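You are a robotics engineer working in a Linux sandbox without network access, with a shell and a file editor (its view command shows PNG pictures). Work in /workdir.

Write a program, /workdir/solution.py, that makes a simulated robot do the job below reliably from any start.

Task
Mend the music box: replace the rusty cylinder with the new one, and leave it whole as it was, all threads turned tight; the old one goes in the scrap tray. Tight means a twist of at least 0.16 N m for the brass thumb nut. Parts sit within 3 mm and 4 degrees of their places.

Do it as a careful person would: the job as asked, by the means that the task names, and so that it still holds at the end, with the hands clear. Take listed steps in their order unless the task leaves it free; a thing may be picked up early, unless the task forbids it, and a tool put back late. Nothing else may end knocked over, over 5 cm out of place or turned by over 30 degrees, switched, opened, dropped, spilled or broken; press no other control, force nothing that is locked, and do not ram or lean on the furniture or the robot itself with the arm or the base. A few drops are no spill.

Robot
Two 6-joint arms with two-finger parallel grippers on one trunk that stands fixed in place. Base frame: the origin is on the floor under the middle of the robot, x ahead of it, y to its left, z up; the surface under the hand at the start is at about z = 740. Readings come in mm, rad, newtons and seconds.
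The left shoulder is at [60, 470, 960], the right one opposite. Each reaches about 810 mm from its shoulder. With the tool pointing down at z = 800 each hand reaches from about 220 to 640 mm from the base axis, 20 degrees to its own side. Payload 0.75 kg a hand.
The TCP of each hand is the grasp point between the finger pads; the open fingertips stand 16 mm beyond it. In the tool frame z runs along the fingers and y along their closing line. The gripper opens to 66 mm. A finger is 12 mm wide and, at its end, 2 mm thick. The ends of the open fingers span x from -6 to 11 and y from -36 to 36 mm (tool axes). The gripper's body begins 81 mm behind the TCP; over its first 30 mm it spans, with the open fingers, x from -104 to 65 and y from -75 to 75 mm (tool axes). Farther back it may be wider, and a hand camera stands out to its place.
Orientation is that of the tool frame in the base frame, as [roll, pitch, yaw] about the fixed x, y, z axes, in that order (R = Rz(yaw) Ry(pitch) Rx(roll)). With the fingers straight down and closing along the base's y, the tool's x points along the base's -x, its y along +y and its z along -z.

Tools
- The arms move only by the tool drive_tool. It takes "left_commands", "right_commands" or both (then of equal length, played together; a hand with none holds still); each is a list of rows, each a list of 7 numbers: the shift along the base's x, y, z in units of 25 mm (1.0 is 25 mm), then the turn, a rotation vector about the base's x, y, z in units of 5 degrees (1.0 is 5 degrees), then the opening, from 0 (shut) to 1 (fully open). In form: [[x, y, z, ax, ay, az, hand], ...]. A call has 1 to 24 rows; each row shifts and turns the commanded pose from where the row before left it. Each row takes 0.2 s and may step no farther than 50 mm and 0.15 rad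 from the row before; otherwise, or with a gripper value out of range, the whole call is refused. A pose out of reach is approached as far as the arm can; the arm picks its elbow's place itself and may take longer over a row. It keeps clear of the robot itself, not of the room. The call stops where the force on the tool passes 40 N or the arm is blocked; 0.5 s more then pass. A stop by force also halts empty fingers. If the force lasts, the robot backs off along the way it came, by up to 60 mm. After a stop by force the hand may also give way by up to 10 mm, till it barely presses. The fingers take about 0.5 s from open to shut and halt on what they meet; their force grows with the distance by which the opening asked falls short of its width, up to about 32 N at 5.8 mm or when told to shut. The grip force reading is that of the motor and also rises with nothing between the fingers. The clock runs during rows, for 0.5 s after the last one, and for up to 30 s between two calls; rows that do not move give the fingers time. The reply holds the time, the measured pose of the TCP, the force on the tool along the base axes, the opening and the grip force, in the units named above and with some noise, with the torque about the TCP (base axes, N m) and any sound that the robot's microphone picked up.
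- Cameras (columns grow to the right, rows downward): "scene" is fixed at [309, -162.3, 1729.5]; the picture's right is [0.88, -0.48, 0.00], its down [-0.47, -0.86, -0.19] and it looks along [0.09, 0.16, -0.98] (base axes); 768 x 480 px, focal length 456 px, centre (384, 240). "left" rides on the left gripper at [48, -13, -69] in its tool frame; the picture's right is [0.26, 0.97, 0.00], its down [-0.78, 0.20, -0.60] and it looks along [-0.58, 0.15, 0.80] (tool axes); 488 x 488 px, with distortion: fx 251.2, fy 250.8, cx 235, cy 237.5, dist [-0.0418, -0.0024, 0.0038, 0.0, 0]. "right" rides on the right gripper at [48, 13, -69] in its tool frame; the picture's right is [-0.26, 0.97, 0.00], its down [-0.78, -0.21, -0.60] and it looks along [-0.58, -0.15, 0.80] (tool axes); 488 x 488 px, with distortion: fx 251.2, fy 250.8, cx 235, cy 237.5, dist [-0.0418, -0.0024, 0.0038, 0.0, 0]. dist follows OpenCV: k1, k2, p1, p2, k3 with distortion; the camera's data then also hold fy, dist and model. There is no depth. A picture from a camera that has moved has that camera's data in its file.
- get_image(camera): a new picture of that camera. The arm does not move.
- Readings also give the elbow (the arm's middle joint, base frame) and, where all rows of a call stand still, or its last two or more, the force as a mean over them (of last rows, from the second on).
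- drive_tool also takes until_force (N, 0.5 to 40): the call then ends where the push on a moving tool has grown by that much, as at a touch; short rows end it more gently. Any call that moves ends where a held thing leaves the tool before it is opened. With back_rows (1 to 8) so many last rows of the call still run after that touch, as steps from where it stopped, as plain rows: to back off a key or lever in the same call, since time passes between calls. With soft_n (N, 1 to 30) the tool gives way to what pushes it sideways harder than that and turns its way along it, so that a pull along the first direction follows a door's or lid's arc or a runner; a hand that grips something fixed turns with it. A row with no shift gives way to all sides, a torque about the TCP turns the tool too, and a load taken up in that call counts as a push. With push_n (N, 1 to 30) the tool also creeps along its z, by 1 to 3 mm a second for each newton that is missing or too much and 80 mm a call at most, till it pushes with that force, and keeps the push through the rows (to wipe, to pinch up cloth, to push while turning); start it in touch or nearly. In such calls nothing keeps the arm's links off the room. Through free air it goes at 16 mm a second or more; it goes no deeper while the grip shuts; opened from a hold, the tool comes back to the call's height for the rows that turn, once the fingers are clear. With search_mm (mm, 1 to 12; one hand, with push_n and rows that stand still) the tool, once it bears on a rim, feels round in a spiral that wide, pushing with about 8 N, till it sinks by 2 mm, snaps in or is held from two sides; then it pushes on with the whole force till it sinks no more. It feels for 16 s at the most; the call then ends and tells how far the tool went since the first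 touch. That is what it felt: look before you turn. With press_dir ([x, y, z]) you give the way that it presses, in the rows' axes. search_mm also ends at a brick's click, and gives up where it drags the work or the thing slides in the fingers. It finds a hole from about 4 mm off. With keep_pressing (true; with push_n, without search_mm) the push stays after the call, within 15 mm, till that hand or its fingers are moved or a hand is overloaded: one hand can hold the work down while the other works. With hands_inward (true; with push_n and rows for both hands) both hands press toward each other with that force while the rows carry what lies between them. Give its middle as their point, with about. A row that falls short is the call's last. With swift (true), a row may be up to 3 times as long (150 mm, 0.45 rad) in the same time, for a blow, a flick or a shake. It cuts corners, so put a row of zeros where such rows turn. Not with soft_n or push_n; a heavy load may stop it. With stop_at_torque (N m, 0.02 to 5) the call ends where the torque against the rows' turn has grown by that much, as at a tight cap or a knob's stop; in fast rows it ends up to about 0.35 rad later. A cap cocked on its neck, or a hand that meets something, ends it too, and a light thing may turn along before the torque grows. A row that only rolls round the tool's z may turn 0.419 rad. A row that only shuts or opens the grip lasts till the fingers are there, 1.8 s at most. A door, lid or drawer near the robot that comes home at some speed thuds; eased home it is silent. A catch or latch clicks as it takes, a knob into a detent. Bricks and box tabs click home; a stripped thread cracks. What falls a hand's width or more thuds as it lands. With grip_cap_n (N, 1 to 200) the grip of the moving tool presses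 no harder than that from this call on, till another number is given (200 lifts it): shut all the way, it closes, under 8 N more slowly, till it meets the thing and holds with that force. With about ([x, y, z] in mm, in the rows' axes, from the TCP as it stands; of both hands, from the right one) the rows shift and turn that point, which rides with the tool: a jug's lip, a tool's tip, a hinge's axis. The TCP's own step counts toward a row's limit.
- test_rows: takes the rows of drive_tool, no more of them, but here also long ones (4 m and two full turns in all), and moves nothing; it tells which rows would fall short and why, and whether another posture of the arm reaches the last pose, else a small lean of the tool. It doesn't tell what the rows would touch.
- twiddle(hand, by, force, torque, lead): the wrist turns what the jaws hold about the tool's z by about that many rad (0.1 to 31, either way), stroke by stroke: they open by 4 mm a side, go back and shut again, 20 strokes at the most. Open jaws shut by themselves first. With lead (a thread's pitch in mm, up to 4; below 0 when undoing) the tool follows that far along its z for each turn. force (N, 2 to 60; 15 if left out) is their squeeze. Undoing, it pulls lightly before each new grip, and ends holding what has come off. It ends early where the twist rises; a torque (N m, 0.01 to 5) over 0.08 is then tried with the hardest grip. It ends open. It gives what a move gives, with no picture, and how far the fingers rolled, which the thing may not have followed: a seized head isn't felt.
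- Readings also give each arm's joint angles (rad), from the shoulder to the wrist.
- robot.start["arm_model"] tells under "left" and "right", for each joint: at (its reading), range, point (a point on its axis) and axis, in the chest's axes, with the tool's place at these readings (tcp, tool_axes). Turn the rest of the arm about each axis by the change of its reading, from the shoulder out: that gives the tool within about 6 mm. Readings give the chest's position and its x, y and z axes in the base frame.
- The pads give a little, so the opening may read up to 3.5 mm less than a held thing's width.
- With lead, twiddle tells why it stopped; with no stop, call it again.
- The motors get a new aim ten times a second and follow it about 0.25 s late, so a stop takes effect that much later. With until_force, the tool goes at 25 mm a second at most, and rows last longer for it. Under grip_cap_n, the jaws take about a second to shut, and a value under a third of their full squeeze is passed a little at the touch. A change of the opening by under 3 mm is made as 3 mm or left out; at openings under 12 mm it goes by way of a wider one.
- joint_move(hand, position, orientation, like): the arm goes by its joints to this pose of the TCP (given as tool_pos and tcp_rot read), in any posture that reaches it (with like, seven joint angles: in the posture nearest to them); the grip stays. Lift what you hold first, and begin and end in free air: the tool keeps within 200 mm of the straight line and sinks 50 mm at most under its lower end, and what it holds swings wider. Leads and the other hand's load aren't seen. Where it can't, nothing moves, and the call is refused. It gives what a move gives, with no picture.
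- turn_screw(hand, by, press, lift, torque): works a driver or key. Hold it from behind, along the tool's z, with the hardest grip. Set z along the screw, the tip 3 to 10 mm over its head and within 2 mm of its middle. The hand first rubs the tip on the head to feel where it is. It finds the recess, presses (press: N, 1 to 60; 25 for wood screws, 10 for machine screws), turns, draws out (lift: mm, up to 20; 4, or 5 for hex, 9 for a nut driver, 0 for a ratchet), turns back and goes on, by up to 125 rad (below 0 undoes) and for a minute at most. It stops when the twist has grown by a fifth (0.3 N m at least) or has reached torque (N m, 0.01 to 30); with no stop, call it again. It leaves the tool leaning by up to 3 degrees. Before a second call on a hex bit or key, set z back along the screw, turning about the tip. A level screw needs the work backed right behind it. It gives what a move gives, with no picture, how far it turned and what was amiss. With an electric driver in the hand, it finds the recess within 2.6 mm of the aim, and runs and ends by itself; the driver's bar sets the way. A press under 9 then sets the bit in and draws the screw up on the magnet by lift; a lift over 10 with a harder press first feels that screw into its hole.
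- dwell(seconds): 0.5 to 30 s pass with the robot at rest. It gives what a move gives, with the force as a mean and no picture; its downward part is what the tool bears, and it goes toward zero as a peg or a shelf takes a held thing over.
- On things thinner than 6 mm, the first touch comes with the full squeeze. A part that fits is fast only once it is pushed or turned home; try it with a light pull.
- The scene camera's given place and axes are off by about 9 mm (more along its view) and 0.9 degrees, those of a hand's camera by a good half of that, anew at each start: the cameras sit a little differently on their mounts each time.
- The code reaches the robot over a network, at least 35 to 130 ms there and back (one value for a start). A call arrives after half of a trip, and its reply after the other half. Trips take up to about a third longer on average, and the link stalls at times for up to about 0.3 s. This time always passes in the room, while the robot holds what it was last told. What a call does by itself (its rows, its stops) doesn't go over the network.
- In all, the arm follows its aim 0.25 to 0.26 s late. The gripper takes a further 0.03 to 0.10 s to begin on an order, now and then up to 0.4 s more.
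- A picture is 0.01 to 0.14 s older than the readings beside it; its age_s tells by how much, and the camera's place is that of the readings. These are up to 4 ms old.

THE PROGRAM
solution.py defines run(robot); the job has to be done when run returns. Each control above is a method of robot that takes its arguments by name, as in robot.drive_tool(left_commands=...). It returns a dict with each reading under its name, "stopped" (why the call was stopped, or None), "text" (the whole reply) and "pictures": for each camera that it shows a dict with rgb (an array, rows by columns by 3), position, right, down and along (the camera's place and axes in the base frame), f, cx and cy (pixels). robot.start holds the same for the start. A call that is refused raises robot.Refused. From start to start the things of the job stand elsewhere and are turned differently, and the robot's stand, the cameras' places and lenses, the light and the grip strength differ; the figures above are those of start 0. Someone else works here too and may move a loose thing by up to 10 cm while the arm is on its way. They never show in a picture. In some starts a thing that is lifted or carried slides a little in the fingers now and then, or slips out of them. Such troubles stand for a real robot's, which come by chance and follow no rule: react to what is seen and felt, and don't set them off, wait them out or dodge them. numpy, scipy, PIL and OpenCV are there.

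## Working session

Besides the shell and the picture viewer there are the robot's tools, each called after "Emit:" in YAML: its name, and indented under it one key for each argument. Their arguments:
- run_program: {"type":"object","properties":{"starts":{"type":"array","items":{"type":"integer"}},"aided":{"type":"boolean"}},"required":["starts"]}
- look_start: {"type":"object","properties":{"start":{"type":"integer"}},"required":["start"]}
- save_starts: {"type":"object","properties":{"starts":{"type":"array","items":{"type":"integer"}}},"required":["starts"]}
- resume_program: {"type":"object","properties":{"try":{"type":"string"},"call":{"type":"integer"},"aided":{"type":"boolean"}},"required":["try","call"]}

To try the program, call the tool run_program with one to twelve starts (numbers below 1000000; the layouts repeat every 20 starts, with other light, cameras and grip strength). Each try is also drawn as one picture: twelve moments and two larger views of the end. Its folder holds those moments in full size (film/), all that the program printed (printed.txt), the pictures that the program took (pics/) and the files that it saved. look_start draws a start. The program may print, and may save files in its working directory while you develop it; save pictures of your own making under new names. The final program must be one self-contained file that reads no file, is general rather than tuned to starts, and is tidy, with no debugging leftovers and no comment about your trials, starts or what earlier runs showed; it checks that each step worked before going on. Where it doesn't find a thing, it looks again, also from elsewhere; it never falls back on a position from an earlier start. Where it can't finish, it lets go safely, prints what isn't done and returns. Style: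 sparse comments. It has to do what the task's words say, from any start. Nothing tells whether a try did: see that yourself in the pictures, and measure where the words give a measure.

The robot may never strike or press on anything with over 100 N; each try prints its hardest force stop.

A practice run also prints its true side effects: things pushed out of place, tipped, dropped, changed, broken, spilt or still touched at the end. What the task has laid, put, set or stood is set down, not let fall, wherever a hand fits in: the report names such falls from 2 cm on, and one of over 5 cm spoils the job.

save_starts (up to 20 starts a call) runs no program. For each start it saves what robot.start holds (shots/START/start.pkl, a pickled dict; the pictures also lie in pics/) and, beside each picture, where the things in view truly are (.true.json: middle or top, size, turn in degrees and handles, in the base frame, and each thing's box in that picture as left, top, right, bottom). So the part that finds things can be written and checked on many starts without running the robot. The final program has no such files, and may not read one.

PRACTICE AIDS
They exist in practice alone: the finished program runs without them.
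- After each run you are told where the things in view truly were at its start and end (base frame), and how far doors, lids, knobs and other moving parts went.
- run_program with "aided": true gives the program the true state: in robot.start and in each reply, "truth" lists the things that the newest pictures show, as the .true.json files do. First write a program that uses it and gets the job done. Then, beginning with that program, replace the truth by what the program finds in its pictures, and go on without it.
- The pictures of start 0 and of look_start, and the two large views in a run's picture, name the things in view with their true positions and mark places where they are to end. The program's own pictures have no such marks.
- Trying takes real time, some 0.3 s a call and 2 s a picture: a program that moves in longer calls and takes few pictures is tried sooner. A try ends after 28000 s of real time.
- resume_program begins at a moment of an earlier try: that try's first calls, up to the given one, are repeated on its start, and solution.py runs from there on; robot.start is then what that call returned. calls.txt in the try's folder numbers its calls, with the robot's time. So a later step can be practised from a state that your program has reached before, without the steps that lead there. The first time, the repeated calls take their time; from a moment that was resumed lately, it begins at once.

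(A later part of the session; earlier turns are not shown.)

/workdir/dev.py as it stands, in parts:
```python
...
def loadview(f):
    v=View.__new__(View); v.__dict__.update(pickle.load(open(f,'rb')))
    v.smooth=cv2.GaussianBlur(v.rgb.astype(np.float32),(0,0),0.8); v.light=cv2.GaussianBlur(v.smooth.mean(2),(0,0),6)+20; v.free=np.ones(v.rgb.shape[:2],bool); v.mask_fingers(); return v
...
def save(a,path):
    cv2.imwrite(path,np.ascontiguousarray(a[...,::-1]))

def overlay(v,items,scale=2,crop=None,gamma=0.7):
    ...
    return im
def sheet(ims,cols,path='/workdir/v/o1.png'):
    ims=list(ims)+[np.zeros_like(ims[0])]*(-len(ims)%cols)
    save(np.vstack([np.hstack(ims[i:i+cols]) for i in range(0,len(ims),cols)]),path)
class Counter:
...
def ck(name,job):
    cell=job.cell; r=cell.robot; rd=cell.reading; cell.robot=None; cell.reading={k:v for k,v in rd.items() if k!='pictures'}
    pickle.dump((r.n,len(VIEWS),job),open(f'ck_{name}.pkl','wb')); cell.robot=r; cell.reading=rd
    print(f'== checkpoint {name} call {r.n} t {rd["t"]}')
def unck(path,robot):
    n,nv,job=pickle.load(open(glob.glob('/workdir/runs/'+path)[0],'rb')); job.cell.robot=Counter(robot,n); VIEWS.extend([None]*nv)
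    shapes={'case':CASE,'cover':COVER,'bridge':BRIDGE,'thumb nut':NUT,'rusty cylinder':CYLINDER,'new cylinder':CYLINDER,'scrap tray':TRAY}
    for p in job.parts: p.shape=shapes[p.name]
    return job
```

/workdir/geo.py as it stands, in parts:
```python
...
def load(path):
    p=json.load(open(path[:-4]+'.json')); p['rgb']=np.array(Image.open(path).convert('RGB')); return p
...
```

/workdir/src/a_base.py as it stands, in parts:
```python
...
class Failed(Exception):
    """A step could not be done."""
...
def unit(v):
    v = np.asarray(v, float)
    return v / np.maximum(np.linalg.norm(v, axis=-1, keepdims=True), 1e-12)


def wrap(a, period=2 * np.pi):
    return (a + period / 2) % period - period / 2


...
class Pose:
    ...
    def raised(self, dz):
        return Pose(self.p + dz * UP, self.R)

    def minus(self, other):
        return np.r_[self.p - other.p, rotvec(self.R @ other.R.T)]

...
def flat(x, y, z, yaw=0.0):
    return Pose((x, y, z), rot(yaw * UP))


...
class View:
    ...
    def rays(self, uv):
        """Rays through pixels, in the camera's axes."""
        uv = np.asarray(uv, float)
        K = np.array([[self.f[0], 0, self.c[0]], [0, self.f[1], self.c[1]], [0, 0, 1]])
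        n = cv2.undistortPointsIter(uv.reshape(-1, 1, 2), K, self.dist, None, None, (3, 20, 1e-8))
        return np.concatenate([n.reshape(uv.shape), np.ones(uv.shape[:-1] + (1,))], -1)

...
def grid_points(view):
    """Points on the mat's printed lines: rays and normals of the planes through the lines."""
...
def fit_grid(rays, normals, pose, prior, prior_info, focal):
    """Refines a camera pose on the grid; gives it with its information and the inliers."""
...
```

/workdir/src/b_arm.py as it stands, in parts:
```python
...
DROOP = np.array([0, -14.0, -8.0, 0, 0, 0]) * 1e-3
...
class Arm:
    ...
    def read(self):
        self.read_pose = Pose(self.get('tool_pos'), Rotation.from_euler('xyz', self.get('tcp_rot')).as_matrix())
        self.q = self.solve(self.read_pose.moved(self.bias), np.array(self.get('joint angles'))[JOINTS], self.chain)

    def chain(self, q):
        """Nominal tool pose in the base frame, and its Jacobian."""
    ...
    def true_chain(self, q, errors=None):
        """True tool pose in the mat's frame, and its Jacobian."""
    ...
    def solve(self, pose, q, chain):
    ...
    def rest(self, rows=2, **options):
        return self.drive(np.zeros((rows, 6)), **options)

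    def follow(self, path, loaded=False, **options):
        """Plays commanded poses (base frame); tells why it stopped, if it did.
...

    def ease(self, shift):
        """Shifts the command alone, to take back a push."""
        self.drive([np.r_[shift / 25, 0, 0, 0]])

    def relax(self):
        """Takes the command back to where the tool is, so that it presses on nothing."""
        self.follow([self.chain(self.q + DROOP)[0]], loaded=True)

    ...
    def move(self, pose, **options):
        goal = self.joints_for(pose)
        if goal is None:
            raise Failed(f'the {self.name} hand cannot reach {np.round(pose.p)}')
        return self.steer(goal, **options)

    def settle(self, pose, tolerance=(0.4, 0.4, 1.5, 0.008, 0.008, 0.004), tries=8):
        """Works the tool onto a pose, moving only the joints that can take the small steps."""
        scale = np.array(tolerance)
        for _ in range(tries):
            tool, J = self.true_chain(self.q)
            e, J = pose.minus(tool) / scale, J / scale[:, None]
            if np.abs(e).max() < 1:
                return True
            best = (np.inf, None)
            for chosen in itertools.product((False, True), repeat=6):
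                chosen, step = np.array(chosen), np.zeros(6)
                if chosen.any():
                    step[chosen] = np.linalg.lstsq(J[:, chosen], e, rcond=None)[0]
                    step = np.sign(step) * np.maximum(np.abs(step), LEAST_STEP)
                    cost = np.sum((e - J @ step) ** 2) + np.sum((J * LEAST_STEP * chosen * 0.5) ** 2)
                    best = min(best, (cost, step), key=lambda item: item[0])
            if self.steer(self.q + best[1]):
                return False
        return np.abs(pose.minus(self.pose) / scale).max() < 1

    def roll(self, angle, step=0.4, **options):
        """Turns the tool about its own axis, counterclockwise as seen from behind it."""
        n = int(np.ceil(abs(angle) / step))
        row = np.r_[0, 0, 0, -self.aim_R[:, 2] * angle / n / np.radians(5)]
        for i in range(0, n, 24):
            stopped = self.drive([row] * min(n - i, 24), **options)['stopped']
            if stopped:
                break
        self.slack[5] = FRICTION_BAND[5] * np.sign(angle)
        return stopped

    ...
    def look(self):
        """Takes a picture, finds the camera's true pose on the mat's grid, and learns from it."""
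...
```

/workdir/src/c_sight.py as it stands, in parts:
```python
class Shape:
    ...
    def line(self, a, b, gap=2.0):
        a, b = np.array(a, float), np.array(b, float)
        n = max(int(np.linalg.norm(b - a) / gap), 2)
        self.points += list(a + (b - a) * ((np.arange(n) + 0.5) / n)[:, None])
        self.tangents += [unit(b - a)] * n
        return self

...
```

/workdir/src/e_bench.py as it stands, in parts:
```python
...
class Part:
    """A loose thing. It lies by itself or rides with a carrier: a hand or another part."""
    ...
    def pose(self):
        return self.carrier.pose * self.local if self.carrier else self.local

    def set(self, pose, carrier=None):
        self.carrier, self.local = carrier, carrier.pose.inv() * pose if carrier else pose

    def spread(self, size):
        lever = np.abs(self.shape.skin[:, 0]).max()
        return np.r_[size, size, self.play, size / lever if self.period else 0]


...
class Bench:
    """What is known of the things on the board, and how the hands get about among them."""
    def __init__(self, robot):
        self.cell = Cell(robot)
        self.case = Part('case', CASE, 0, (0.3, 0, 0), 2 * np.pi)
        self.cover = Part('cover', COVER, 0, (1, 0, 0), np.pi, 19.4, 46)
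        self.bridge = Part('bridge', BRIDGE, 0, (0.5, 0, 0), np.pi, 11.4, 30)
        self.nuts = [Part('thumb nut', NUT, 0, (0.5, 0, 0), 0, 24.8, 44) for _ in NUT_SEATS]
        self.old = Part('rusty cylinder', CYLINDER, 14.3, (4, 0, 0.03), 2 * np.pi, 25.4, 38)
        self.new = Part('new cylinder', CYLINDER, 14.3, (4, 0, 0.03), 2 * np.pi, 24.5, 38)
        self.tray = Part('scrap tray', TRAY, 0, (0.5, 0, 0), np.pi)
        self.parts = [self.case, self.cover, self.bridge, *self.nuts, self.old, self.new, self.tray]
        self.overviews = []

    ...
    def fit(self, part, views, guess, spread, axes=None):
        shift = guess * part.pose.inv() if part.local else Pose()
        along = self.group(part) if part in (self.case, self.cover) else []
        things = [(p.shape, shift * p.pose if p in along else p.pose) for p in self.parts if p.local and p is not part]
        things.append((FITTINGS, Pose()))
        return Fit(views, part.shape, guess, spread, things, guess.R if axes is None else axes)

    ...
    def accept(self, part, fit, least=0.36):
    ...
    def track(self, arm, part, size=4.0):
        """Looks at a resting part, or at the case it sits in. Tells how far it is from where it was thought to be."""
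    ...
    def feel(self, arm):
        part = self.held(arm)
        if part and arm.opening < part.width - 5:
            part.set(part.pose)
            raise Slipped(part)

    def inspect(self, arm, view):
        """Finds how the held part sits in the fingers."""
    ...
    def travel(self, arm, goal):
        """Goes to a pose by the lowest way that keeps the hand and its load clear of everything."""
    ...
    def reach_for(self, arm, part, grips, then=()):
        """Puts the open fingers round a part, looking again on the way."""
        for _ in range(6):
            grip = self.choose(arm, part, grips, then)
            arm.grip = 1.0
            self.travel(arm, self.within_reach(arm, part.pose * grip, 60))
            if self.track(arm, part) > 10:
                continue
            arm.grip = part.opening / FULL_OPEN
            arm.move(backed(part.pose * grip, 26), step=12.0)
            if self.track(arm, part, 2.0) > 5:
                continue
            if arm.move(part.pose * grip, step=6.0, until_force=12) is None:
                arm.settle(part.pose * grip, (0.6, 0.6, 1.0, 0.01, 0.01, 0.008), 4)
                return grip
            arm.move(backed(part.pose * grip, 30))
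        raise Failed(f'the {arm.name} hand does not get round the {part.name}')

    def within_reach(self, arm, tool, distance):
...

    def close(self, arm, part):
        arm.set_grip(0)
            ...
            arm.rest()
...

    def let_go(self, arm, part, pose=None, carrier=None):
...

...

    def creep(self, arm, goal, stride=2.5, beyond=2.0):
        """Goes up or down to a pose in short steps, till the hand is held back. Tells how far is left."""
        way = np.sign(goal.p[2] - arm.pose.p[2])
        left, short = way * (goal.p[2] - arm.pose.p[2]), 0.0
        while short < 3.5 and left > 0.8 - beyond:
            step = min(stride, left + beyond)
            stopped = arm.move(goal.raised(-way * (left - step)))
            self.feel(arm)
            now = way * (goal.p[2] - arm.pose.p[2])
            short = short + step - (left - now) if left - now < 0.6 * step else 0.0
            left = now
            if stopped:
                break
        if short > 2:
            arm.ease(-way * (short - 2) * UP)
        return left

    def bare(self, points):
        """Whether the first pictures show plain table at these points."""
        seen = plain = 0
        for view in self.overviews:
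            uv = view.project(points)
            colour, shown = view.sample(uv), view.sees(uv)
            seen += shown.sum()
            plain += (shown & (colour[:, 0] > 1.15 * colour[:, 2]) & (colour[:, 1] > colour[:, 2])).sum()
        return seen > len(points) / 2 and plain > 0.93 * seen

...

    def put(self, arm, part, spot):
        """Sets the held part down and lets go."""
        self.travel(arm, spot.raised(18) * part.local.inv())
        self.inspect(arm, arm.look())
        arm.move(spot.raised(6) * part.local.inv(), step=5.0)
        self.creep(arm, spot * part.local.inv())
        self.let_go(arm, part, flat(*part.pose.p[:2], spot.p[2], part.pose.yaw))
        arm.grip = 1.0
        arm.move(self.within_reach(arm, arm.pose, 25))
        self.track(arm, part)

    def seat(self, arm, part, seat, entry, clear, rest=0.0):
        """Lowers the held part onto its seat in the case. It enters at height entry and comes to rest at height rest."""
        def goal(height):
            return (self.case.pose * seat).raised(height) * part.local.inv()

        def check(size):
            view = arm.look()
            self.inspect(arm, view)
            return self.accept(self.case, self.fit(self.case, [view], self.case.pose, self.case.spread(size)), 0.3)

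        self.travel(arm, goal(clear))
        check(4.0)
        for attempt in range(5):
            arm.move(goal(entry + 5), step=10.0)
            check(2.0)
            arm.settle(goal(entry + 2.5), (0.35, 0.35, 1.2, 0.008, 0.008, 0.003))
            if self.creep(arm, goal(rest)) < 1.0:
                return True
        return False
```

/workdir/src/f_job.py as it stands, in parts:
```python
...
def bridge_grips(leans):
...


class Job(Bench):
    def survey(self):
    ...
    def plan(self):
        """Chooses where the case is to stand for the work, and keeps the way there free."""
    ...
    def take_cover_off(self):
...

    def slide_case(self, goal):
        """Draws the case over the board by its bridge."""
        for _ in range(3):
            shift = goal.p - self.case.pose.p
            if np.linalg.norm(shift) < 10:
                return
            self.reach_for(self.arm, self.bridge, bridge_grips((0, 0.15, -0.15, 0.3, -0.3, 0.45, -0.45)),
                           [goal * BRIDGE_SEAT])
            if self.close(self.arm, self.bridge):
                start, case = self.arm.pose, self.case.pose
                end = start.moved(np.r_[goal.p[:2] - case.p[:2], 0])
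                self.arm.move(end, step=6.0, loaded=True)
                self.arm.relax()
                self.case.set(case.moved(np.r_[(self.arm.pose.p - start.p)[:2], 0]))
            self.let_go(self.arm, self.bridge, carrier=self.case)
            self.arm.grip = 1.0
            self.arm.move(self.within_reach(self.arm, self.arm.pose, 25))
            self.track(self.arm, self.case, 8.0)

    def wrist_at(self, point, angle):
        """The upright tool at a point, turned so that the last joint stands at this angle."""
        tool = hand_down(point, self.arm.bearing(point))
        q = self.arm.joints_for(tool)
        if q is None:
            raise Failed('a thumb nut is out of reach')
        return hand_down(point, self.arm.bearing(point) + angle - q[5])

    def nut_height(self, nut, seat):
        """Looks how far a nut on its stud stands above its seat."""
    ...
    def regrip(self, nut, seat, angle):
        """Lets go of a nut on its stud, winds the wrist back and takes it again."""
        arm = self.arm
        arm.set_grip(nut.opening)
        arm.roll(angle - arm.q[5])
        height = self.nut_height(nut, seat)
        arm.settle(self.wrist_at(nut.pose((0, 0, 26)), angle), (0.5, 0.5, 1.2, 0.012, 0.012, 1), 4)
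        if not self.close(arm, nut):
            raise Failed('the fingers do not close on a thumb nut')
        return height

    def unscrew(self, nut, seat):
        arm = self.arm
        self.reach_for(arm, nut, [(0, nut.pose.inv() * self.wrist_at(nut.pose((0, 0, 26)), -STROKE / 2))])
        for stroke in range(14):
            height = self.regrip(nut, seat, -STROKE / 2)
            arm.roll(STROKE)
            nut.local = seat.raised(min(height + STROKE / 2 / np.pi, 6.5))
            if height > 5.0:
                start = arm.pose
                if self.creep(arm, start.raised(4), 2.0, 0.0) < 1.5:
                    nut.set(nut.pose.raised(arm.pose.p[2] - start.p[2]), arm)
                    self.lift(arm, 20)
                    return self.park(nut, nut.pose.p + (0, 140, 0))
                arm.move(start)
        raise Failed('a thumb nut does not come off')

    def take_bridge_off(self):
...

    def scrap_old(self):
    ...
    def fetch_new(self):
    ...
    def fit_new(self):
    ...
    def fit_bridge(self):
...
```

```bash
cd /workdir; python3 -c "import matplotlib; print(matplotlib.__version__)"; cat > an6.py <<'EOF'
from dev import *
log,J=pickle.load(open('runs/016_start118/log.pkl','rb'))
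A=[l for l in log if l[0]=='A']
c=np.array([l[1] for l in A]); q=np.array([l[2] for l in A]); r=np.array([l[3] for l in A])[:,JOINTS]
im=np.full((900,1300,3),255,np.uint8)
for k in range(6):
    y0=75+150*k; cv2.line(im,(0,y0),(1300,y0),(200,200,200))
    for d in (-10,10,-5,5): cv2.line(im,(0,y0-d*3),(1300,y0-d*3),(230,230,230))
    for arr,col in ((c[:,k]-q[:,k],(255,0,0)),(c[:,k]-r[:,k],(0,0,255))):
        pts=np.c_[10+np.arange(len(arr))*10,y0-arr*3e3].astype(np.int32); cv2.polylines(im,[pts],False,col)
    cv2.putText(im,f'J{k+1}',(5,y0-50),0,.6,(0,0,0))
save(im,'v/o1.png')
print(J)
for l in log:
    if l[0]!='A': print(l[0],(l[1]-l[2])*1e3,(J@(l[1]-l[2]))[:3])
print(np.diff(q[15:32],axis=0)*1e3)
EOF
python3 an6.py
```

```text
[[-250.13  -60.48 -268.21  -89.46 -174.79   -0.02]
 [-379.89   36.07  159.94 -165.03   96.      0.09]
 [  -0.   -454.39 -267.13   18.74   11.22   -0.  ]
 [   0.      0.51    0.51   -0.79    0.47    0.1 ]
 [   0.      0.86    0.86    0.47    0.87    0.06]
 [  -1.      0.      0.      0.38   -0.1     0.99]]
Bup [  6.09 -30.75  -7.55   3.2   -3.25   9.56] [ 2.64 -5.47 16.01]
Bdn [  5.57  -6.97  13.29   6.56 -13.16   3.05] [-2.82 -2.59 -0.41]
Bstep [  5.68  -5.29  11.26   6.62 -12.02   5.27] [-2.61 -2.79 -0.61]
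Bstep [  5.28  -4.52  11.06   6.61 -12.55   4.81] [-2.41 -2.7  -0.92]
Bstep [  5.54  -4.74   9.27   6.56 -10.58   5.29] [-2.32 -2.89 -0.32]
Bup [  3.38 -28.08 -11.25   2.91  -1.95   7.05] [ 3.95 -4.76 15.8 ]
Bdn [  2.97  -9.    13.71   6.82 -14.67   4.21] [-1.92 -1.79  0.39]
Bstep [  3.36  -7.34  10.96   5.48 -11.5    3.36] [-1.81 -1.8   0.38]
Bstep [  3.2   -5.69   9.39   6.46 -10.5    2.99] [-1.72 -1.99  0.08]
Bstep [  3.08  -5.5   11.23   6.65 -12.71   4.59] [-1.82 -1.89 -0.52]
Bup [  3.56 -30.23  -8.61   1.09  -2.8    9.61] [ 3.64 -4.27 16.02]
Bdn [  3.44  -4.83  11.39   4.4  -12.53   3.69] [-1.83 -1.59 -0.91]
Bstep [  2.29  -5.16  12.84   6.6  -13.58   3.72] [-1.92 -1.39 -1.11]
Bstep [  2.8   -6.69  12.91   6.58 -12.18   4.38] [-2.22 -1.5  -0.42]
Bstep [  2.56  -3.4    8.38   6.66 -12.92   4.03] [-1.02 -2.09 -0.72]
Bup [  3.33 -33.65  -6.86   1.13  -1.21  10.55] [ 3.15 -3.88 17.13]
Bdn [  3.19 -10.78  16.99   4.51 -14.13   3.23] [-2.64 -0.98  0.29]
Bstep [  3.06  -7.93  12.53   4.59 -14.5    3.04] [-1.52 -1.59  0.18]
Bstep [  3.01  -5.3   13.03   5.6  -13.77   4.75] [-2.02 -1.49 -1.12]
Bstep [  3.24  -5.41  12.15   5.45 -12.62   3.15] [-2.02 -1.59 -0.83]
Bup [  3.31 -31.76  -5.34   2.16  -4.42   8.92] [ 3.11 -4.04 15.85]
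Bdn [  2.44  -9.56  17.45   4.66 -15.93   4.25] [-2.35 -0.78 -0.41]
Bstep [  2.48  -9.12  14.61   4.57 -13.55   4.57] [-2.03 -0.99  0.17]
Bstep [  3.45  -8.29  14.05   4.63 -12.13   7.69] [-2.42 -1.29 -0.03]
Bstep [  2.74 -11.61  17.63   6.64 -12.96   4.22] [-3.04 -0.98  0.55]
Bup [  5.86 -31.63  -7.35   1.15  -3.67   9.81] [ 2.96 -5.09 16.32]
Bdn [  4.91  -3.01   6.93   4.52 -10.24   7.37] [-1.52 -2.59 -0.51]
Bstep [ 4.02 -4.8   7.91  6.54 -9.21  5.92] [-1.81 -2.4   0.09]
Bstep [ 4.17 -3.69  6.78  6.54 -9.2   6.07] [-1.61 -2.59 -0.11]
Bstep [  4.33  -4.42   6.83   6.54 -10.34   4.11] [-1.43 -2.79  0.19]
Bup [  6.03 -38.08   5.26   2.29  -8.74   9.15] [ 0.71 -4.04 15.85]
Bdn [  5.73  -6.99  15.38   4.48 -14.36   3.76] [-3.03 -2.09 -1.01]
Bstep [  5.23  -8.02  17.77   4.64 -17.66   2.87] [-2.92 -1.89 -1.21]
Bstep [  4.34  -5.52  13.36   6.62 -15.55   1.56] [-2.21 -2.3  -1.11]
Bstep [  4.93  -6.8   17.69   6.77 -18.63   1.78] [-2.92 -2.19 -1.72]
Bup [  3.74 -36.25   5.98   2.23 -12.05   6.53] [ 1.56 -3.3  14.78]
Bdn [  3.68  -7.86  17.82   4.54 -17.71   1.33] [-2.54 -1.28 -1.3 ]
Bstep [  4.23  -9.03  20.18   4.63 -18.95   1.74] [-3.03 -1.29 -1.41]
Bstep [  3.4   -7.4   15.53   6.56 -13.94   2.8 ] [-2.72 -1.5  -0.82]
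Bstep [  3.33  -7.71  16.44   6.58 -14.53   2.66] [-2.82 -1.39 -0.93]
C [  1.42 -21.34   5.08   4.78  -4.03   7.42] [-0.15 -1.67  8.38]
C [  2.68 -22.95   7.54   4.15 -12.66   5.19] [ 0.54 -2.54  8.35]
C [  2.78 -20.63   7.3    3.02  -9.23  10.27] [-0.06 -2.02  7.38]
C [  2.52 -21.13   7.37   5.34 -16.21   5.69] [ 1.03 -2.98  7.55]
C [  2.92 -17.4   -2.99   4.83  -7.54   6.4 ] [ 2.01 -3.73  8.71]
C [  2.85 -16.35   0.4    2.43  -4.3    9.69] [ 0.7  -2.42  7.32]
C [  3.67 -14.67   8.3    5.51  -9.49   7.16] [-1.09 -2.41  4.44]
C [  5.13 -17.6    7.82   4.6   -9.25   9.14] [-1.11 -2.98  5.89]
[[ 0.    0.    0.    0.    0.    0.  ]
 [ 1.41  0.24  0.89  3.09  0.17 -1.63]
 [ 2.21  0.56  0.5   0.11 -1.26  2.07]
 [ 1.02  0.12  4.3   2.   -0.46  1.3 ]
 [ 1.09  0.05  3.55 -0.12 -0.62  0.07]
 [ 0.64  0.75 -1.06  2.    2.3   1.19]
 [ 0.26  0.4   1.18 -0.24  0.68 -2.6 ]
 [ 1.58  0.11  0.86  1.73  5.79  3.6 ]
 [ 0.93  0.48  1.74  0.05 -1.31  0.79]
 [-0.32  0.48 -0.34  1.02  0.86  0.43]
 [ 5.8   2.31  1.44 -0.23  3.73  5.28]
 [ 0.48  0.18  0.06  0.04 -0.28  0.44]
 [-0.38  3.41 -2.17  1.82  2.91 -0.69]
 [ 0.62 -0.32  1.04  2.17 -0.64 -0.16]
 [ 3.7   1.2   1.28 -1.48  1.08 13.35]
 [ 1.55  2.88 -0.33 -0.04  1.28  1.71]]Traceback (most recent call last):
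  File "<string>", line 1, in <module>
    import matplotlib; print(matplotlib.__version__)
    ^^^^^^^^^^^^^^^^^
ModuleNotFoundError: No module named 'matplotlib'
```

View /workdir/v/o1.png

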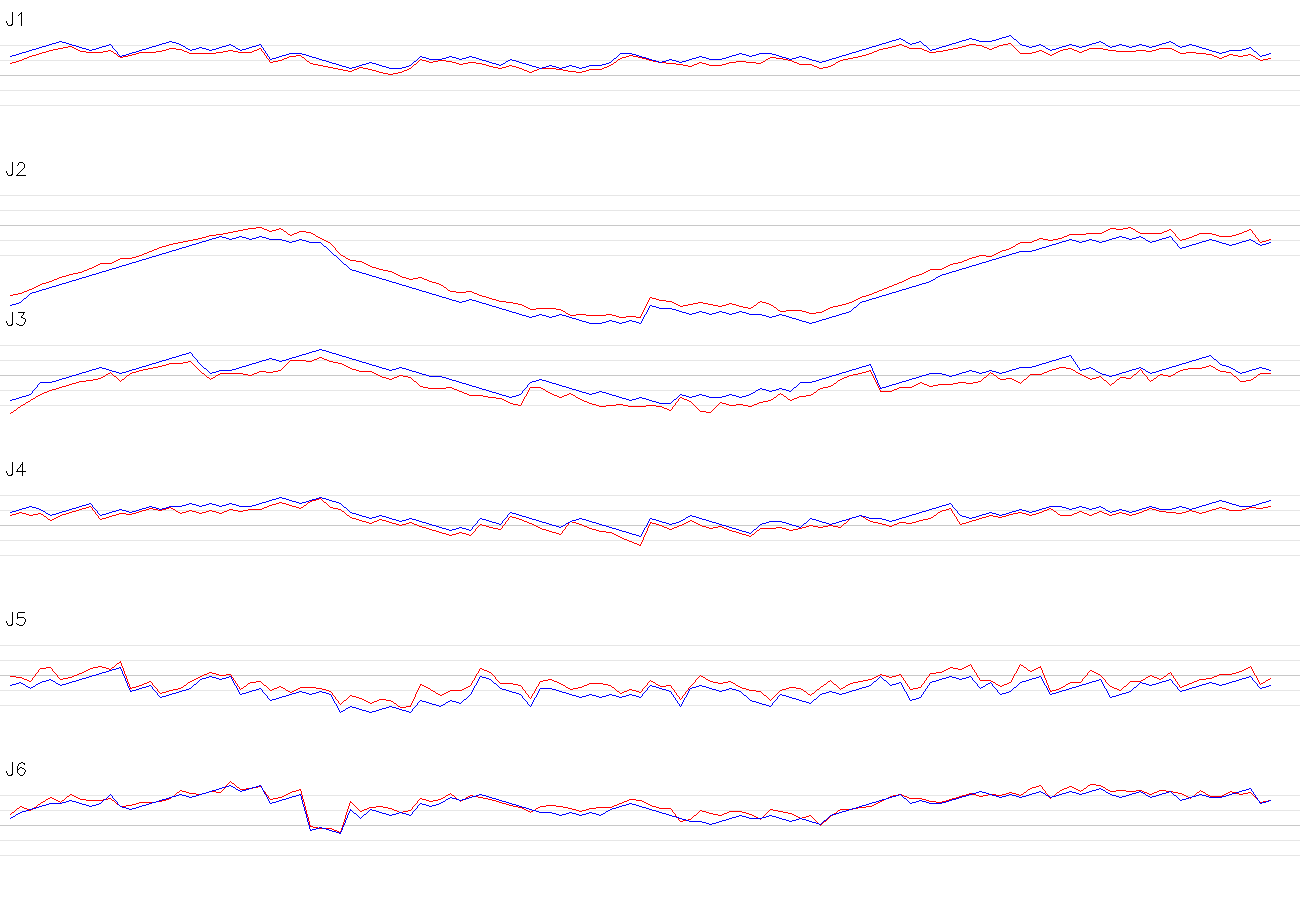

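```bash
cd /workdir; cat meas.py; cat > an7.py <<'EOF'
from dev import *
class R: start=None; Refused=None
j=unck('015*/ck_nut0.pkl',R)
ims=[]
for i in (16,17,18,24):
    v=loadview('runs/015_start118/views/%03d.pkl'%i)
    c=j.case.pose
    items=[(BRIDGE,c*BRIDGE_SEAT),(NUT,c*NUT_SEATS[0]),(NUT,c*NUT_SEATS[1]),(CYLINDER,c*CYLINDER_BED)]
    f=Fit([v],CASE,c,(3,3,.3,0,0,.02),items,c.R); c=f.pose
    items=[(BRIDGE,c*BRIDGE_SEAT),(NUT,c*NUT_SEATS[0]),(NUT,c*NUT_SEATS[1]),(CYLINDER,c*CYLINDER_BED)]
    print(i,'case',c.p,np.degrees(c.yaw),f.share,f.sd)
    for k,(s,p) in enumerate(items):
        g=Fit([v],s,p,(2,2,.3 if i<20 else 3,0,0,.02*(s is not NUT)),items[:k]+items[k+1:]+[(CASE,c)],c.R)
        print('   ',k,(c.inv()*g.pose).p,'world',g.pose.p,round(g.share,2),g.count)
    if i in (17,24): ims.append(overlay(v,[(CASE,c)]+items,1.6))
sheet(ims,2)
EOF
python3 an7.py
```

```text
from dev import *
import json
def truth_of(start):
    t={}
    for f in glob.glob(f'/workdir/shots/{start}/**/*.true.json',recursive=True):
        j=json.load(open(f)); 
        for x in (j['things'] if isinstance(j,dict) else j): t.setdefault(x['name']+str(np.round(x.get('centre',0))),x)
    return list(t.values())
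def ortho(v,F,z,xr,yr,s=4,grid=10,plane='xy'):
    xs=np.arange(xr[0],xr[1],1/s); ys=np.arange(yr[1],yr[0],-1/s)
    X,Y=np.meshgrid(xs,ys); Z=np.full_like(X,z)
    P={'xy':np.dstack([X,Y,Z]),'xz':np.dstack([X,Z,Y]),'yz':np.dstack([Z,X,Y])}[plane]
    uv=v.project(F(P)).astype(np.float32)
    im=cv2.remap(v.rgb,uv[...,0],uv[...,1],cv2.INTER_CUBIC)
    im=(255*(im/255.)**0.7).astype(np.uint8)
    for x in range(int(np.ceil(xr[0]/grid))*grid,int(xr[1]),grid):
        u=int((x-xr[0])*s); im[::6,u]=(0,255,0); cv2.putText(im,str(x),(u+1,10),0,0.33,(255,255,0))
    for y in range(int(np.ceil(yr[0]/grid))*grid+grid,int(yr[1]),grid):
        w=int((yr[1]-y)*s); im[w,::6]=(0,255,0); cv2.putText(im,str(y),(0,w-1),0,0.33,(255,255,0))
    return im
def tri(obs):
    A=np.zeros((3,3));b=np.zeros(3);L=[]
    for v,uv in obs:
        d=unit(v.rays(np.array([uv],float))[0]@v.pose.R.T); M=np.eye(3)-np.outer(d,d); A+=M;b+=M@v.pose.p;L.append((M,v.pose.p))
    p=np.linalg.solve(A,b); return p,[np.linalg.norm(M@(p-c)) for M,c in L]
def fit_params(builder,p0,views,pose,others=(),names=None,its=6,sd=2.0):
    """builder(p)->Shape ; least squares on the shape's numbers"""
    p=np.array(p0,float)
    for it in range(its):
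        Js=[];W=[];S=[]
        sh=builder(p)
        for v in views:
            po=pose if isinstance(pose,Pose) else pose(v)
            s=Sighting(v,sh,po,others,4)
            if not len(s.points): continue
            eye=po.inv()(v.pose.p); P,_=sh.edges(eye)
            idx=[np.argmin(np.abs(P-q).sum(1)) for q in s.points]
            J=[]
            for k in range(len(p)):
                for h in (1e-3,-1e-3):
                    q=p.copy(); q[k]+=h; P2,_=builder(q).edges(eye)
                    if len(P2)==len(P): break
                J.append(((v.project(po(P2[idx]))-s.uv)*s.normals).sum(1)/h if len(P2)==len(P) else np.zeros(len(idx)))
            Js.append(np.array(J).T); w,st=s.peaks(); W.append(w); S.append(st)
        J=np.vstack(Js);W=np.vstack(W);S=np.vstack(S); x=np.zeros(len(p))
        for width in np.repeat([2.5,1.5] if it<its-2 else [1,.8],4):
            e=W-(J@x)[:,None]; w=S*np.exp(-.5*(e/width)**2); w/=w.sum(1,keepdims=True)+.25
            info=J.T@(J*w.sum(1)[:,None])+np.eye(len(p))/sd**2
            x=x+np.linalg.solve(info,J.T@(w*e).sum(1)-(p+x-p0)/sd**2)
        p+=x
    print('share',(S*np.exp(-.5*(e/.8)**2)).max(1).mean())
    if names: print(' '.join('%s=%.2f(%.2f)'%a for a in zip(names.split(),p,np.sqrt(np.diag(np.linalg.inv(info))))))
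    return p
16 case [-43.49 244.64 745.81] -135.3544520759884 0.5369503294173378 [0.07 0.06 0.14 0.   0.   0.  ]
    0 [-0.63 12.49 71.78] world [-34.26 236.19 817.6 ] 0.55 363
    1 [-82.54  11.35  77.  ] world [ 23.22 294.57 822.81] 0.65 11
    2 [81.62 12.22 77.06] world [-92.97 178.59 822.88] 0.67 198
    3 [-0.68  8.89 68.43] world [-36.76 238.79 814.24] 0.47 171
17 case [-42.44 245.26 746.92] -135.11996084901415 0.5151548926722053 [0.08 0.06 0.15 0.   0.   0.  ]
    0 [ 0.18 11.87 71.65] world [-34.19 236.72 818.56] 0.56 380
    1 [-81.24  11.9   76.94] world [ 23.53 294.15 823.85] 0.59 169
    2 [81.18 11.69 77.03] world [-91.72 179.69 823.95] 0.62 196
    3 [ 0.58 12.73 67.92] world [-33.87 235.83 814.83] 0.55 203
18 case [-42.14 245.32 746.93] -134.96100496082454 0.5046530440379338 [0.09 0.07 0.12 0.   0.   0.  ]
    0 [ 1.11 11.93 71.64] world [-34.48 236.11 818.57] 0.53 249
    1 [-81.05  12.17  76.89] world [ 23.74 294.08 823.82] 0.6 176
    2 [80.89 11.44 76.94] world [-91.2  180.   823.86] 0.74 43
    3 [ 0.4  12.6  68.27] world [-33.51 236.14 815.2 ] 0.57 70
24 case [-41.98 245.98 746.89] -134.68897510114556 0.48986677540351314 [0.09 0.07 0.1  0.   0.   0.  ]
    0 [ 2.03 11.56 70.54] world [-35.18 236.41 817.44] 0.53 217
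    1 [-81.1   12.31  81.05] world [ 23.81 294.98 827.94] 0.62 180
    2 [81.67 11.13 76.6 ] world [-91.5  180.09 823.49] 0.58 61
    3 [-0.05 12.53 69.31] world [-33.03 237.21 816.2 ] 0.52 44
```

View /workdir/v/o1.png

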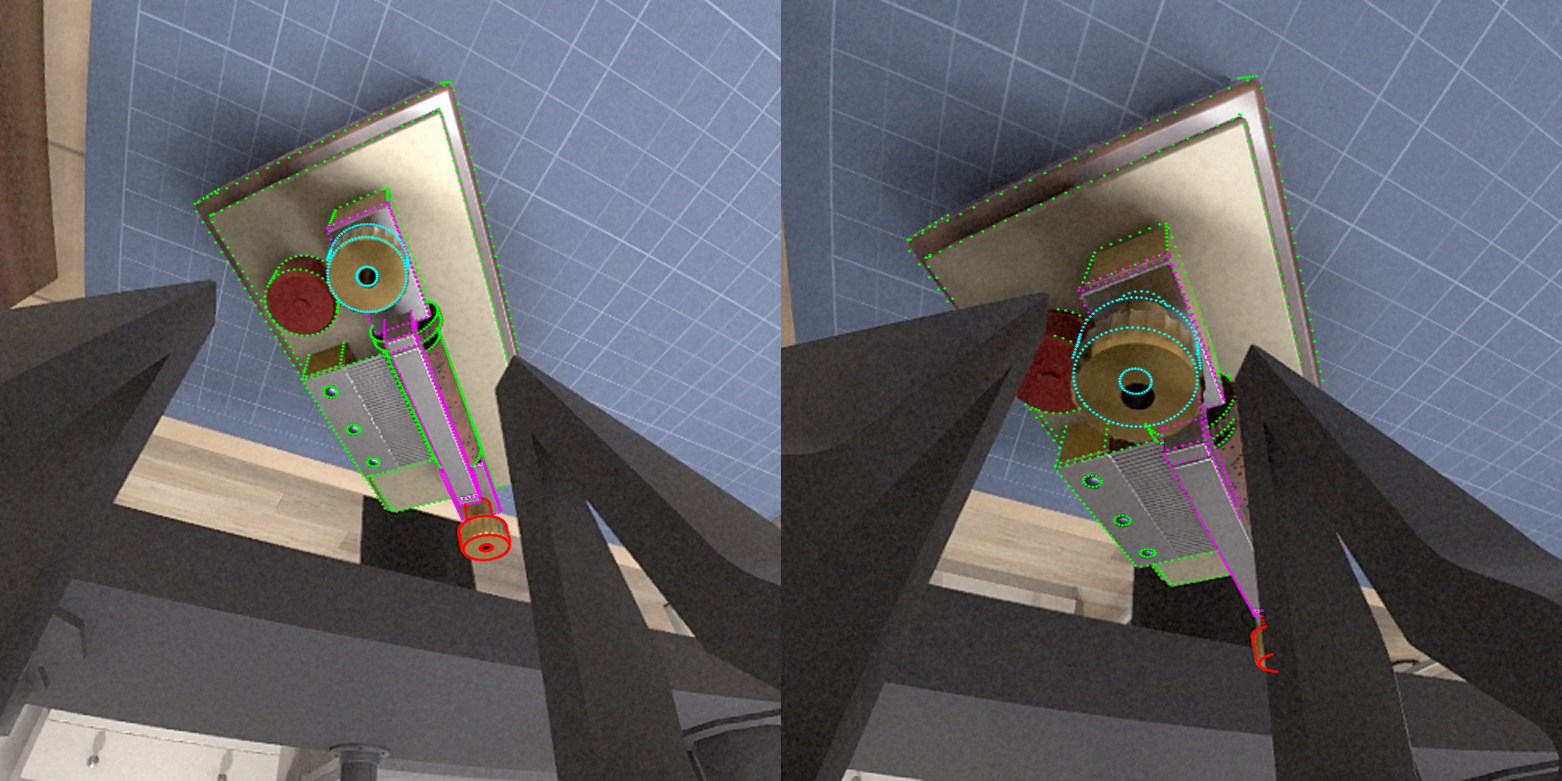

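```bash
cd /workdir; cat > an7.py <<'EOF'
from dev import *
class R: start=None; Refused=None
j=unck('015*/ck_nut0.pkl',R)
for i in (14,15,16,17,18,19,20,27,28):
    v=loadview('runs/015_start118/views/%03d.pkl'%i)
    c=j.case.pose; c=flat(*c.p[:2],746,c.yaw)
    items=[(BRIDGE,c*BRIDGE_SEAT),(NUT,c*NUT_SEATS[0]),(NUT,c*NUT_SEATS[1]),(CYLINDER,c*CYLINDER_BED)]
    f=Fit([v],CASE,c,(3,3,0,0,0,.02),items,c.R); c=f.pose
    items=[(BRIDGE,c*BRIDGE_SEAT),(NUT,c*NUT_SEATS[0]),(NUT,c*NUT_SEATS[1]),(CYLINDER,c*CYLINDER_BED)]
    print(i,'cam',c.inv()(v.pose.p),'case',c.p,round(np.degrees(c.yaw),2),round(f.share,2),f.count)
    for k,(s,p) in enumerate(items):
        g=Fit([v],s,p,(2,2,0 if i<20 else 3,0,0,.02*(s is not NUT)),items[:k]+items[k+1:]+[(CASE,c)],c.R)
        if g.count>60: print('   ',k,(c.inv()*g.pose).p,'world',g.pose.p,round(g.share,2),g.count)
# lens check
for i in (16,17,18,19,20):
    v=loadview('runs/015_start118/views/%03d.pkl'%i); f0=v.f.copy(); out=[]
    for s in (0.99,0.995,1,1.005,1.01):
        v.f=f0*s; rays,n=grid_points(v); p,info,cnt,sh=fit_grid(rays,n,v.pose,v.pose,np.eye(6)*1e-3,v.f[0])
        D=rays@p.R.T; N=n@p.R.T; k=(np.abs(N[:,1])>np.abs(N[:,0])).astype(int); h=p.p[2]-746; rows=np.arange(len(k))
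        g=p.p[k]-h*D[rows,k]/D[:,2]; e=wrap(g,20)/(h/unit(D)[:,2]**2)*250; out.append((np.sqrt(np.mean(np.minimum(e**2,.64))),p.p[2]-v.pose.p[2]))
    print(i,f0,np.round(np.array(out).T,3).tolist())
EOF
python3 an7.py
```

```text
14 cam [-46.15   3.3  222.86] case [-43.32 244.56 746.  ] -135.38 0.57 401
    0 [-0.66 12.39 72.  ] world [-34.15 236.21 818.  ] 0.59 359
    2 [81.48 12.31 77.  ] world [-92.67 178.57 823.  ] 0.67 196
    3 [-0.43 12.43 68.3 ] world [-34.28 236.02 814.3 ] 0.54 235
15 cam [-48.77   1.03 183.97] case [-43.31 244.67 746.  ] -135.36 0.53 306
    0 [-0.42 12.45 72.  ] world [-34.27 236.11 818.  ] 0.5 357
    2 [81.49 12.28 77.  ] world [-92.66 178.67 823.  ] 0.56 200
    3 [-0.39  9.76 68.3 ] world [-36.18 238.   814.3 ] 0.46 172
16 cam [-49.04  -1.91 221.39] case [-43.44 244.67 746.  ] -135.34 0.53 409
    0 [-0.59 12.46 72.  ] world [-34.26 236.22 818.  ] 0.55 363
    2 [81.55 12.16 77.  ] world [-92.89 178.69 823.  ] 0.67 198
    3 [-0.62  8.87 68.3 ] world [-36.77 238.79 814.3 ] 0.48 171
17 cam [-125.67   34.64  224.26] case [-43.16 244.99 746.  ] -135.31 0.5 483
    0 [ 0.09 12.08 72.  ] world [-34.73 236.33 818.  ] 0.55 416
    1 [-81.72  11.8   77.  ] world [ 23.23 294.07 823.  ] 0.59 169
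    2 [81.99 12.11 77.  ] world [-92.94 178.72 823.  ] 0.61 197
    3 [ 0.13 12.99 68.3 ] world [-34.13 235.66 814.3 ] 0.56 203
18 cam [-124.93   34.87  188.18] case [-42.74 245.1  746.  ] -135.13 0.46 370
    0 [ 0.86 12.04 72.  ] world [-34.86 235.96 818.  ] 0.54 254
    1 [-81.32  12.04  77.  ] world [ 23.39 293.94 823.  ] 0.6 176
    3 [ 0.48 12.91 68.3 ] world [-33.97 235.61 814.3 ] 0.58 70
19 cam [-125.88   32.95  165.69] case [-42.89 245.17 746.  ] -135.21 0.47 342
    0 [ 0.84 12.22 72.  ] world [-34.87 235.9  818.  ] 0.49 209
    1 [-81.56  12.02  77.  ] world [ 23.47 294.1  823.  ] 0.6 181
20 cam [-125.31   31.92  165.23] case [-43.05 245.46 746.  ] -135.09 0.46 345
    0 [ 0.94 12.08 71.67] world [-35.2  236.24 817.67] 0.48 198
    1 [-81.92  12.11  78.33] world [ 23.52 294.71 824.33] 0.61 180
27 cam [-189.66   17.9   103.  ] case [-45.1  246.88 746.  ] -135.75 0.45 33
28 cam [-197.64   18.85  144.15] case [-44.38 246.29 746.  ] -135.28 0.59 90
16 [251.2 250.8] [[0.216, 0.203, 0.192, 0.188, 0.192], [-1.535, -0.775, 0.014, 0.813, 1.614]]
17 [251.2 250.8] [[0.225, 0.21, 0.202, 0.208, 0.229], [-1.44, -0.676, 0.029, 0.599, 1.25]]
18 [251.2 250.8] [[0.211, 0.202, 0.2, 0.219, 0.25], [-1.243, -0.599, -0.015, 0.417, 0.941]]
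19 [251.2 250.8] [[0.231, 0.221, 0.219, 0.245, 0.267], [-1.067, -0.52, -0.028, 0.398, 0.921]]
20 [251.2 250.8] [[0.244, 0.237, 0.235, 0.238, 0.277], [-1.083, -0.512, 0.033, 0.453, 0.868]]
```

```bash
cd /workdir
python3 - <<'EOF'
import re
p='src/b_arm.py'; s=open(p).read()
a=s.index('    def ease(self, shift):'); b=s.index('    def relax(self):')
s=s[:a]+'''    def nudge(self, d):
        """Shifts and turns the command by d, on top of whatever it leads the tool by."""
        aim, step = self.q + DROOP + self.slack, np.linalg.solve(self.true_chain(self.q)[1], d)
        n = int(np.linalg.norm(d[:3]) / 6) + 1
        return self.follow([self.chain(aim + step * (i + 1) / n)[0] for i in range(n)], loaded=True)

'''+s[b:]
a=s.index('    def settle(self'); b=s.index('    def roll(self')
s=s[:a]+'''    def settle(self, pose, tolerance, tries):
        """Works the tool sideways onto a pose."""
        limits = np.array([1, 1, np.inf, 0.02, 0.02, 0.012]) * tolerance
        for _ in range(tries):
            e = pose.minus(self.pose)
            if np.all(np.abs(e) < limits):
                return
            self.nudge(0.7 * e * (np.abs(e) > limits / 2))

'''+s[b:]
open(p,'w').write(s)

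p='src/e_bench.py'; s=open(p).read()
s=s.replace("Part('case', CASE, 0, (0.3, 0, 0)","Part('case', CASE, 0, (0, 0, 0)")
s=s.replace("Part('cover', COVER, 0, (1, 0, 0)","Part('cover', COVER, 0, (0, 0, 0)")
s=s.replace("Part('bridge', BRIDGE, 0, (0.5, 0, 0)","Part('bridge', BRIDGE, 0, (0, 0, 0)")
s=s.replace("Part('thumb nut', NUT, 0, (0.5, 0, 0)","Part('thumb nut', NUT, 0, (0, 0, 0)")
s=s.replace("TRAY, 0, (0.5, 0, 0)","TRAY, 0, (0, 0, 0)")
s=s.replace("arm.settle(part.pose * grip, (0.6, 0.6, 1.0, 0.01, 0.01, 0.008), 4)","arm.settle(part.pose * grip, 0.7, 5)")
a=s.index('    def creep(self'); b=s.index('    def bare(self')
s=s[:a]+'''    def creep(self, arm, goal, push=1.8, steered=1.0, beyond=3.0):
        """Goes on down to a pose in short steps, till the hand is held back by push. Tells how far is left."""
        lag, lags = 0.0, [0.0]
        while True:
            e, short = goal.minus(arm.pose), lag - np.median(lags[-5:])
            if short > push or e[2] > beyond:
                break
            step = 0.6 * e * (-e[2] > steered and short < 1)
            step[2] = -np.clip(-e[2] / 3, 1.2, 2.5)
            if arm.nudge(step):
                return arm.pose.p[2] - goal.p[2]
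            self.feel(arm)
            sunk = goal.minus(arm.pose)[2] - e[2]
            lag += -step[2] - sunk
            lags += [lag] if sunk > 0.7 else []
        if short > 1.5:
            arm.nudge(np.r_[0, 0, short - 1, 0, 0, 0])
        return -e[2]

'''+s[b:]
a=s.index('    def put(self')
s=s[:a]+'''    def put(self, arm, part, spot):
        """Sets the held part down and lets go."""
        self.travel(arm, spot.raised(20) * part.local.inv())
        self.inspect(arm, arm.look())
        arm.move(spot.raised(7) * part.local.inv(), step=4.0)
        self.creep(arm, spot * part.local.inv())
        self.let_go(arm, part, flat(*part.pose.p[:2], spot.p[2], part.pose.yaw))
        arm.grip = 1.0
        arm.move(self.within_reach(arm, arm.pose, 25))
        self.track(arm, part)

    def seat(self, arm, part, seat, entry, clear, rest=0.0):
        """Lowers the held part onto its seat in the case. It enters at height entry and comes to rest at height rest."""
        def goal(height):
            return (self.case.pose * seat).raised(height) * part.local.inv()

        def check(size):
            view = arm.look()
            self.inspect(arm, view)
            return self.accept(self.case, self.fit(self.case, [view], self.case.pose, self.case.spread(size)), 0.3)

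        self.travel(arm, goal(clear))
        check(4.0)
        for attempt in range(5):
            arm.move(goal(entry + 10), step=5.0)
            check(2.0)
            self.creep(arm, goal(entry + 2.5), steered=-1, beyond=0)
            arm.settle(goal(entry), 0.4, 8)
            left = self.creep(arm, goal(rest), 3.0, entry - rest + 0.5)
            check(1.0)
            if left < 1.0:
                return True
            arm.move(goal(entry + 20), step=4.0)
        return False
'''
open(p,'w').write(s)

p='src/f_job.py'; s=open(p).read()
a=s.index('    def slide_case(self'); b=s.index('    def wrist_at(self')
s=s[:a]+'''    def slide_case(self, goal):
        """Draws the case over the board by its bridge."""
        arm, case = self.arm, self.case
        if np.linalg.norm(goal.p - case.pose.p) < 5:
            return
        self.reach_for(arm, self.bridge, bridge_grips((0, 0.15, -0.15, 0.3, -0.3, 0.45, -0.45)), [goal * BRIDGE_SEAT])
        if not self.close(arm, self.bridge):
            raise Failed('the fingers do not close on the bridge')
        grip = case.pose.inv() * arm.pose
        for attempt in range(6):
            before = arm.pose
            if attempt:
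                arm.nudge((goal * case.pose.inv() * arm.pose).minus(arm.pose) * 0.85)
            else:
                arm.move(goal * grip, step=6.0, loaded=True)
            guess = arm.pose * before.inv() * case.pose
            guess = flat(*guess.p[:2], MAT_Z, guess.yaw)
            if not self.accept(case, self.fit(case, [arm.look()], guess, case.spread(8)), 0.3):
                case.set(guess)
            if np.abs(goal.minus(case.pose) / [1.5, 1.5, 1, 1, 1, 0.03]).max() < 1:
                break
        arm.relax()
        self.let_go(arm, self.bridge, carrier=case)
        arm.grip = 1.0
        arm.move(self.within_reach(arm, arm.pose, 25))
        self.track(arm, case)

'''+s[b:]
s=s.replace("arm.settle(self.wrist_at(nut.pose((0, 0, 26)), angle), (0.5, 0.5, 1.2, 0.012, 0.012, 1), 4)","arm.settle(self.wrist_at(nut.pose((0, 0, 26)), arm.q[5]), 0.7, 4)")
s=s.replace('''                if self.creep(arm, start.raised(4), 2.0, 0.0) < 1.5:
''','''                arm.move(start.raised(3.5))
                if arm.pose.p[2] > start.p[2] + 1.5:
''')
open(p,'w').write(s)
EOF
cat > solution.py <<'EOF'
import sys; sys.path.insert(0,'/workdir')
from dev import *
def run(robot):
    j=Job(Counter(robot))
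    j.survey(); j.plan(); print('shift',j.stand.p-j.home.p); ck('survey',j)
    j.take_cover_off(); ck('open',j)
    j.slide_case(j.stand); ck('slid',j)
    j.unscrew(j.nuts[0],NUT_SEATS[0]); ck('nut0',j)
    j.unscrew(j.nuts[1],NUT_SEATS[1]); ck('nut1',j)
    j.take_bridge_off(); ck('bridge',j)
    j.scrap_old(); ck('scrap',j)
    j.fetch_new(); ck('fetch',j)
    print(j.fit_new()); ck('new',j)
    print(j.fit_bridge()); ck('bridge2',j)
    print('done')
EOF
```

```text
(no output)
```

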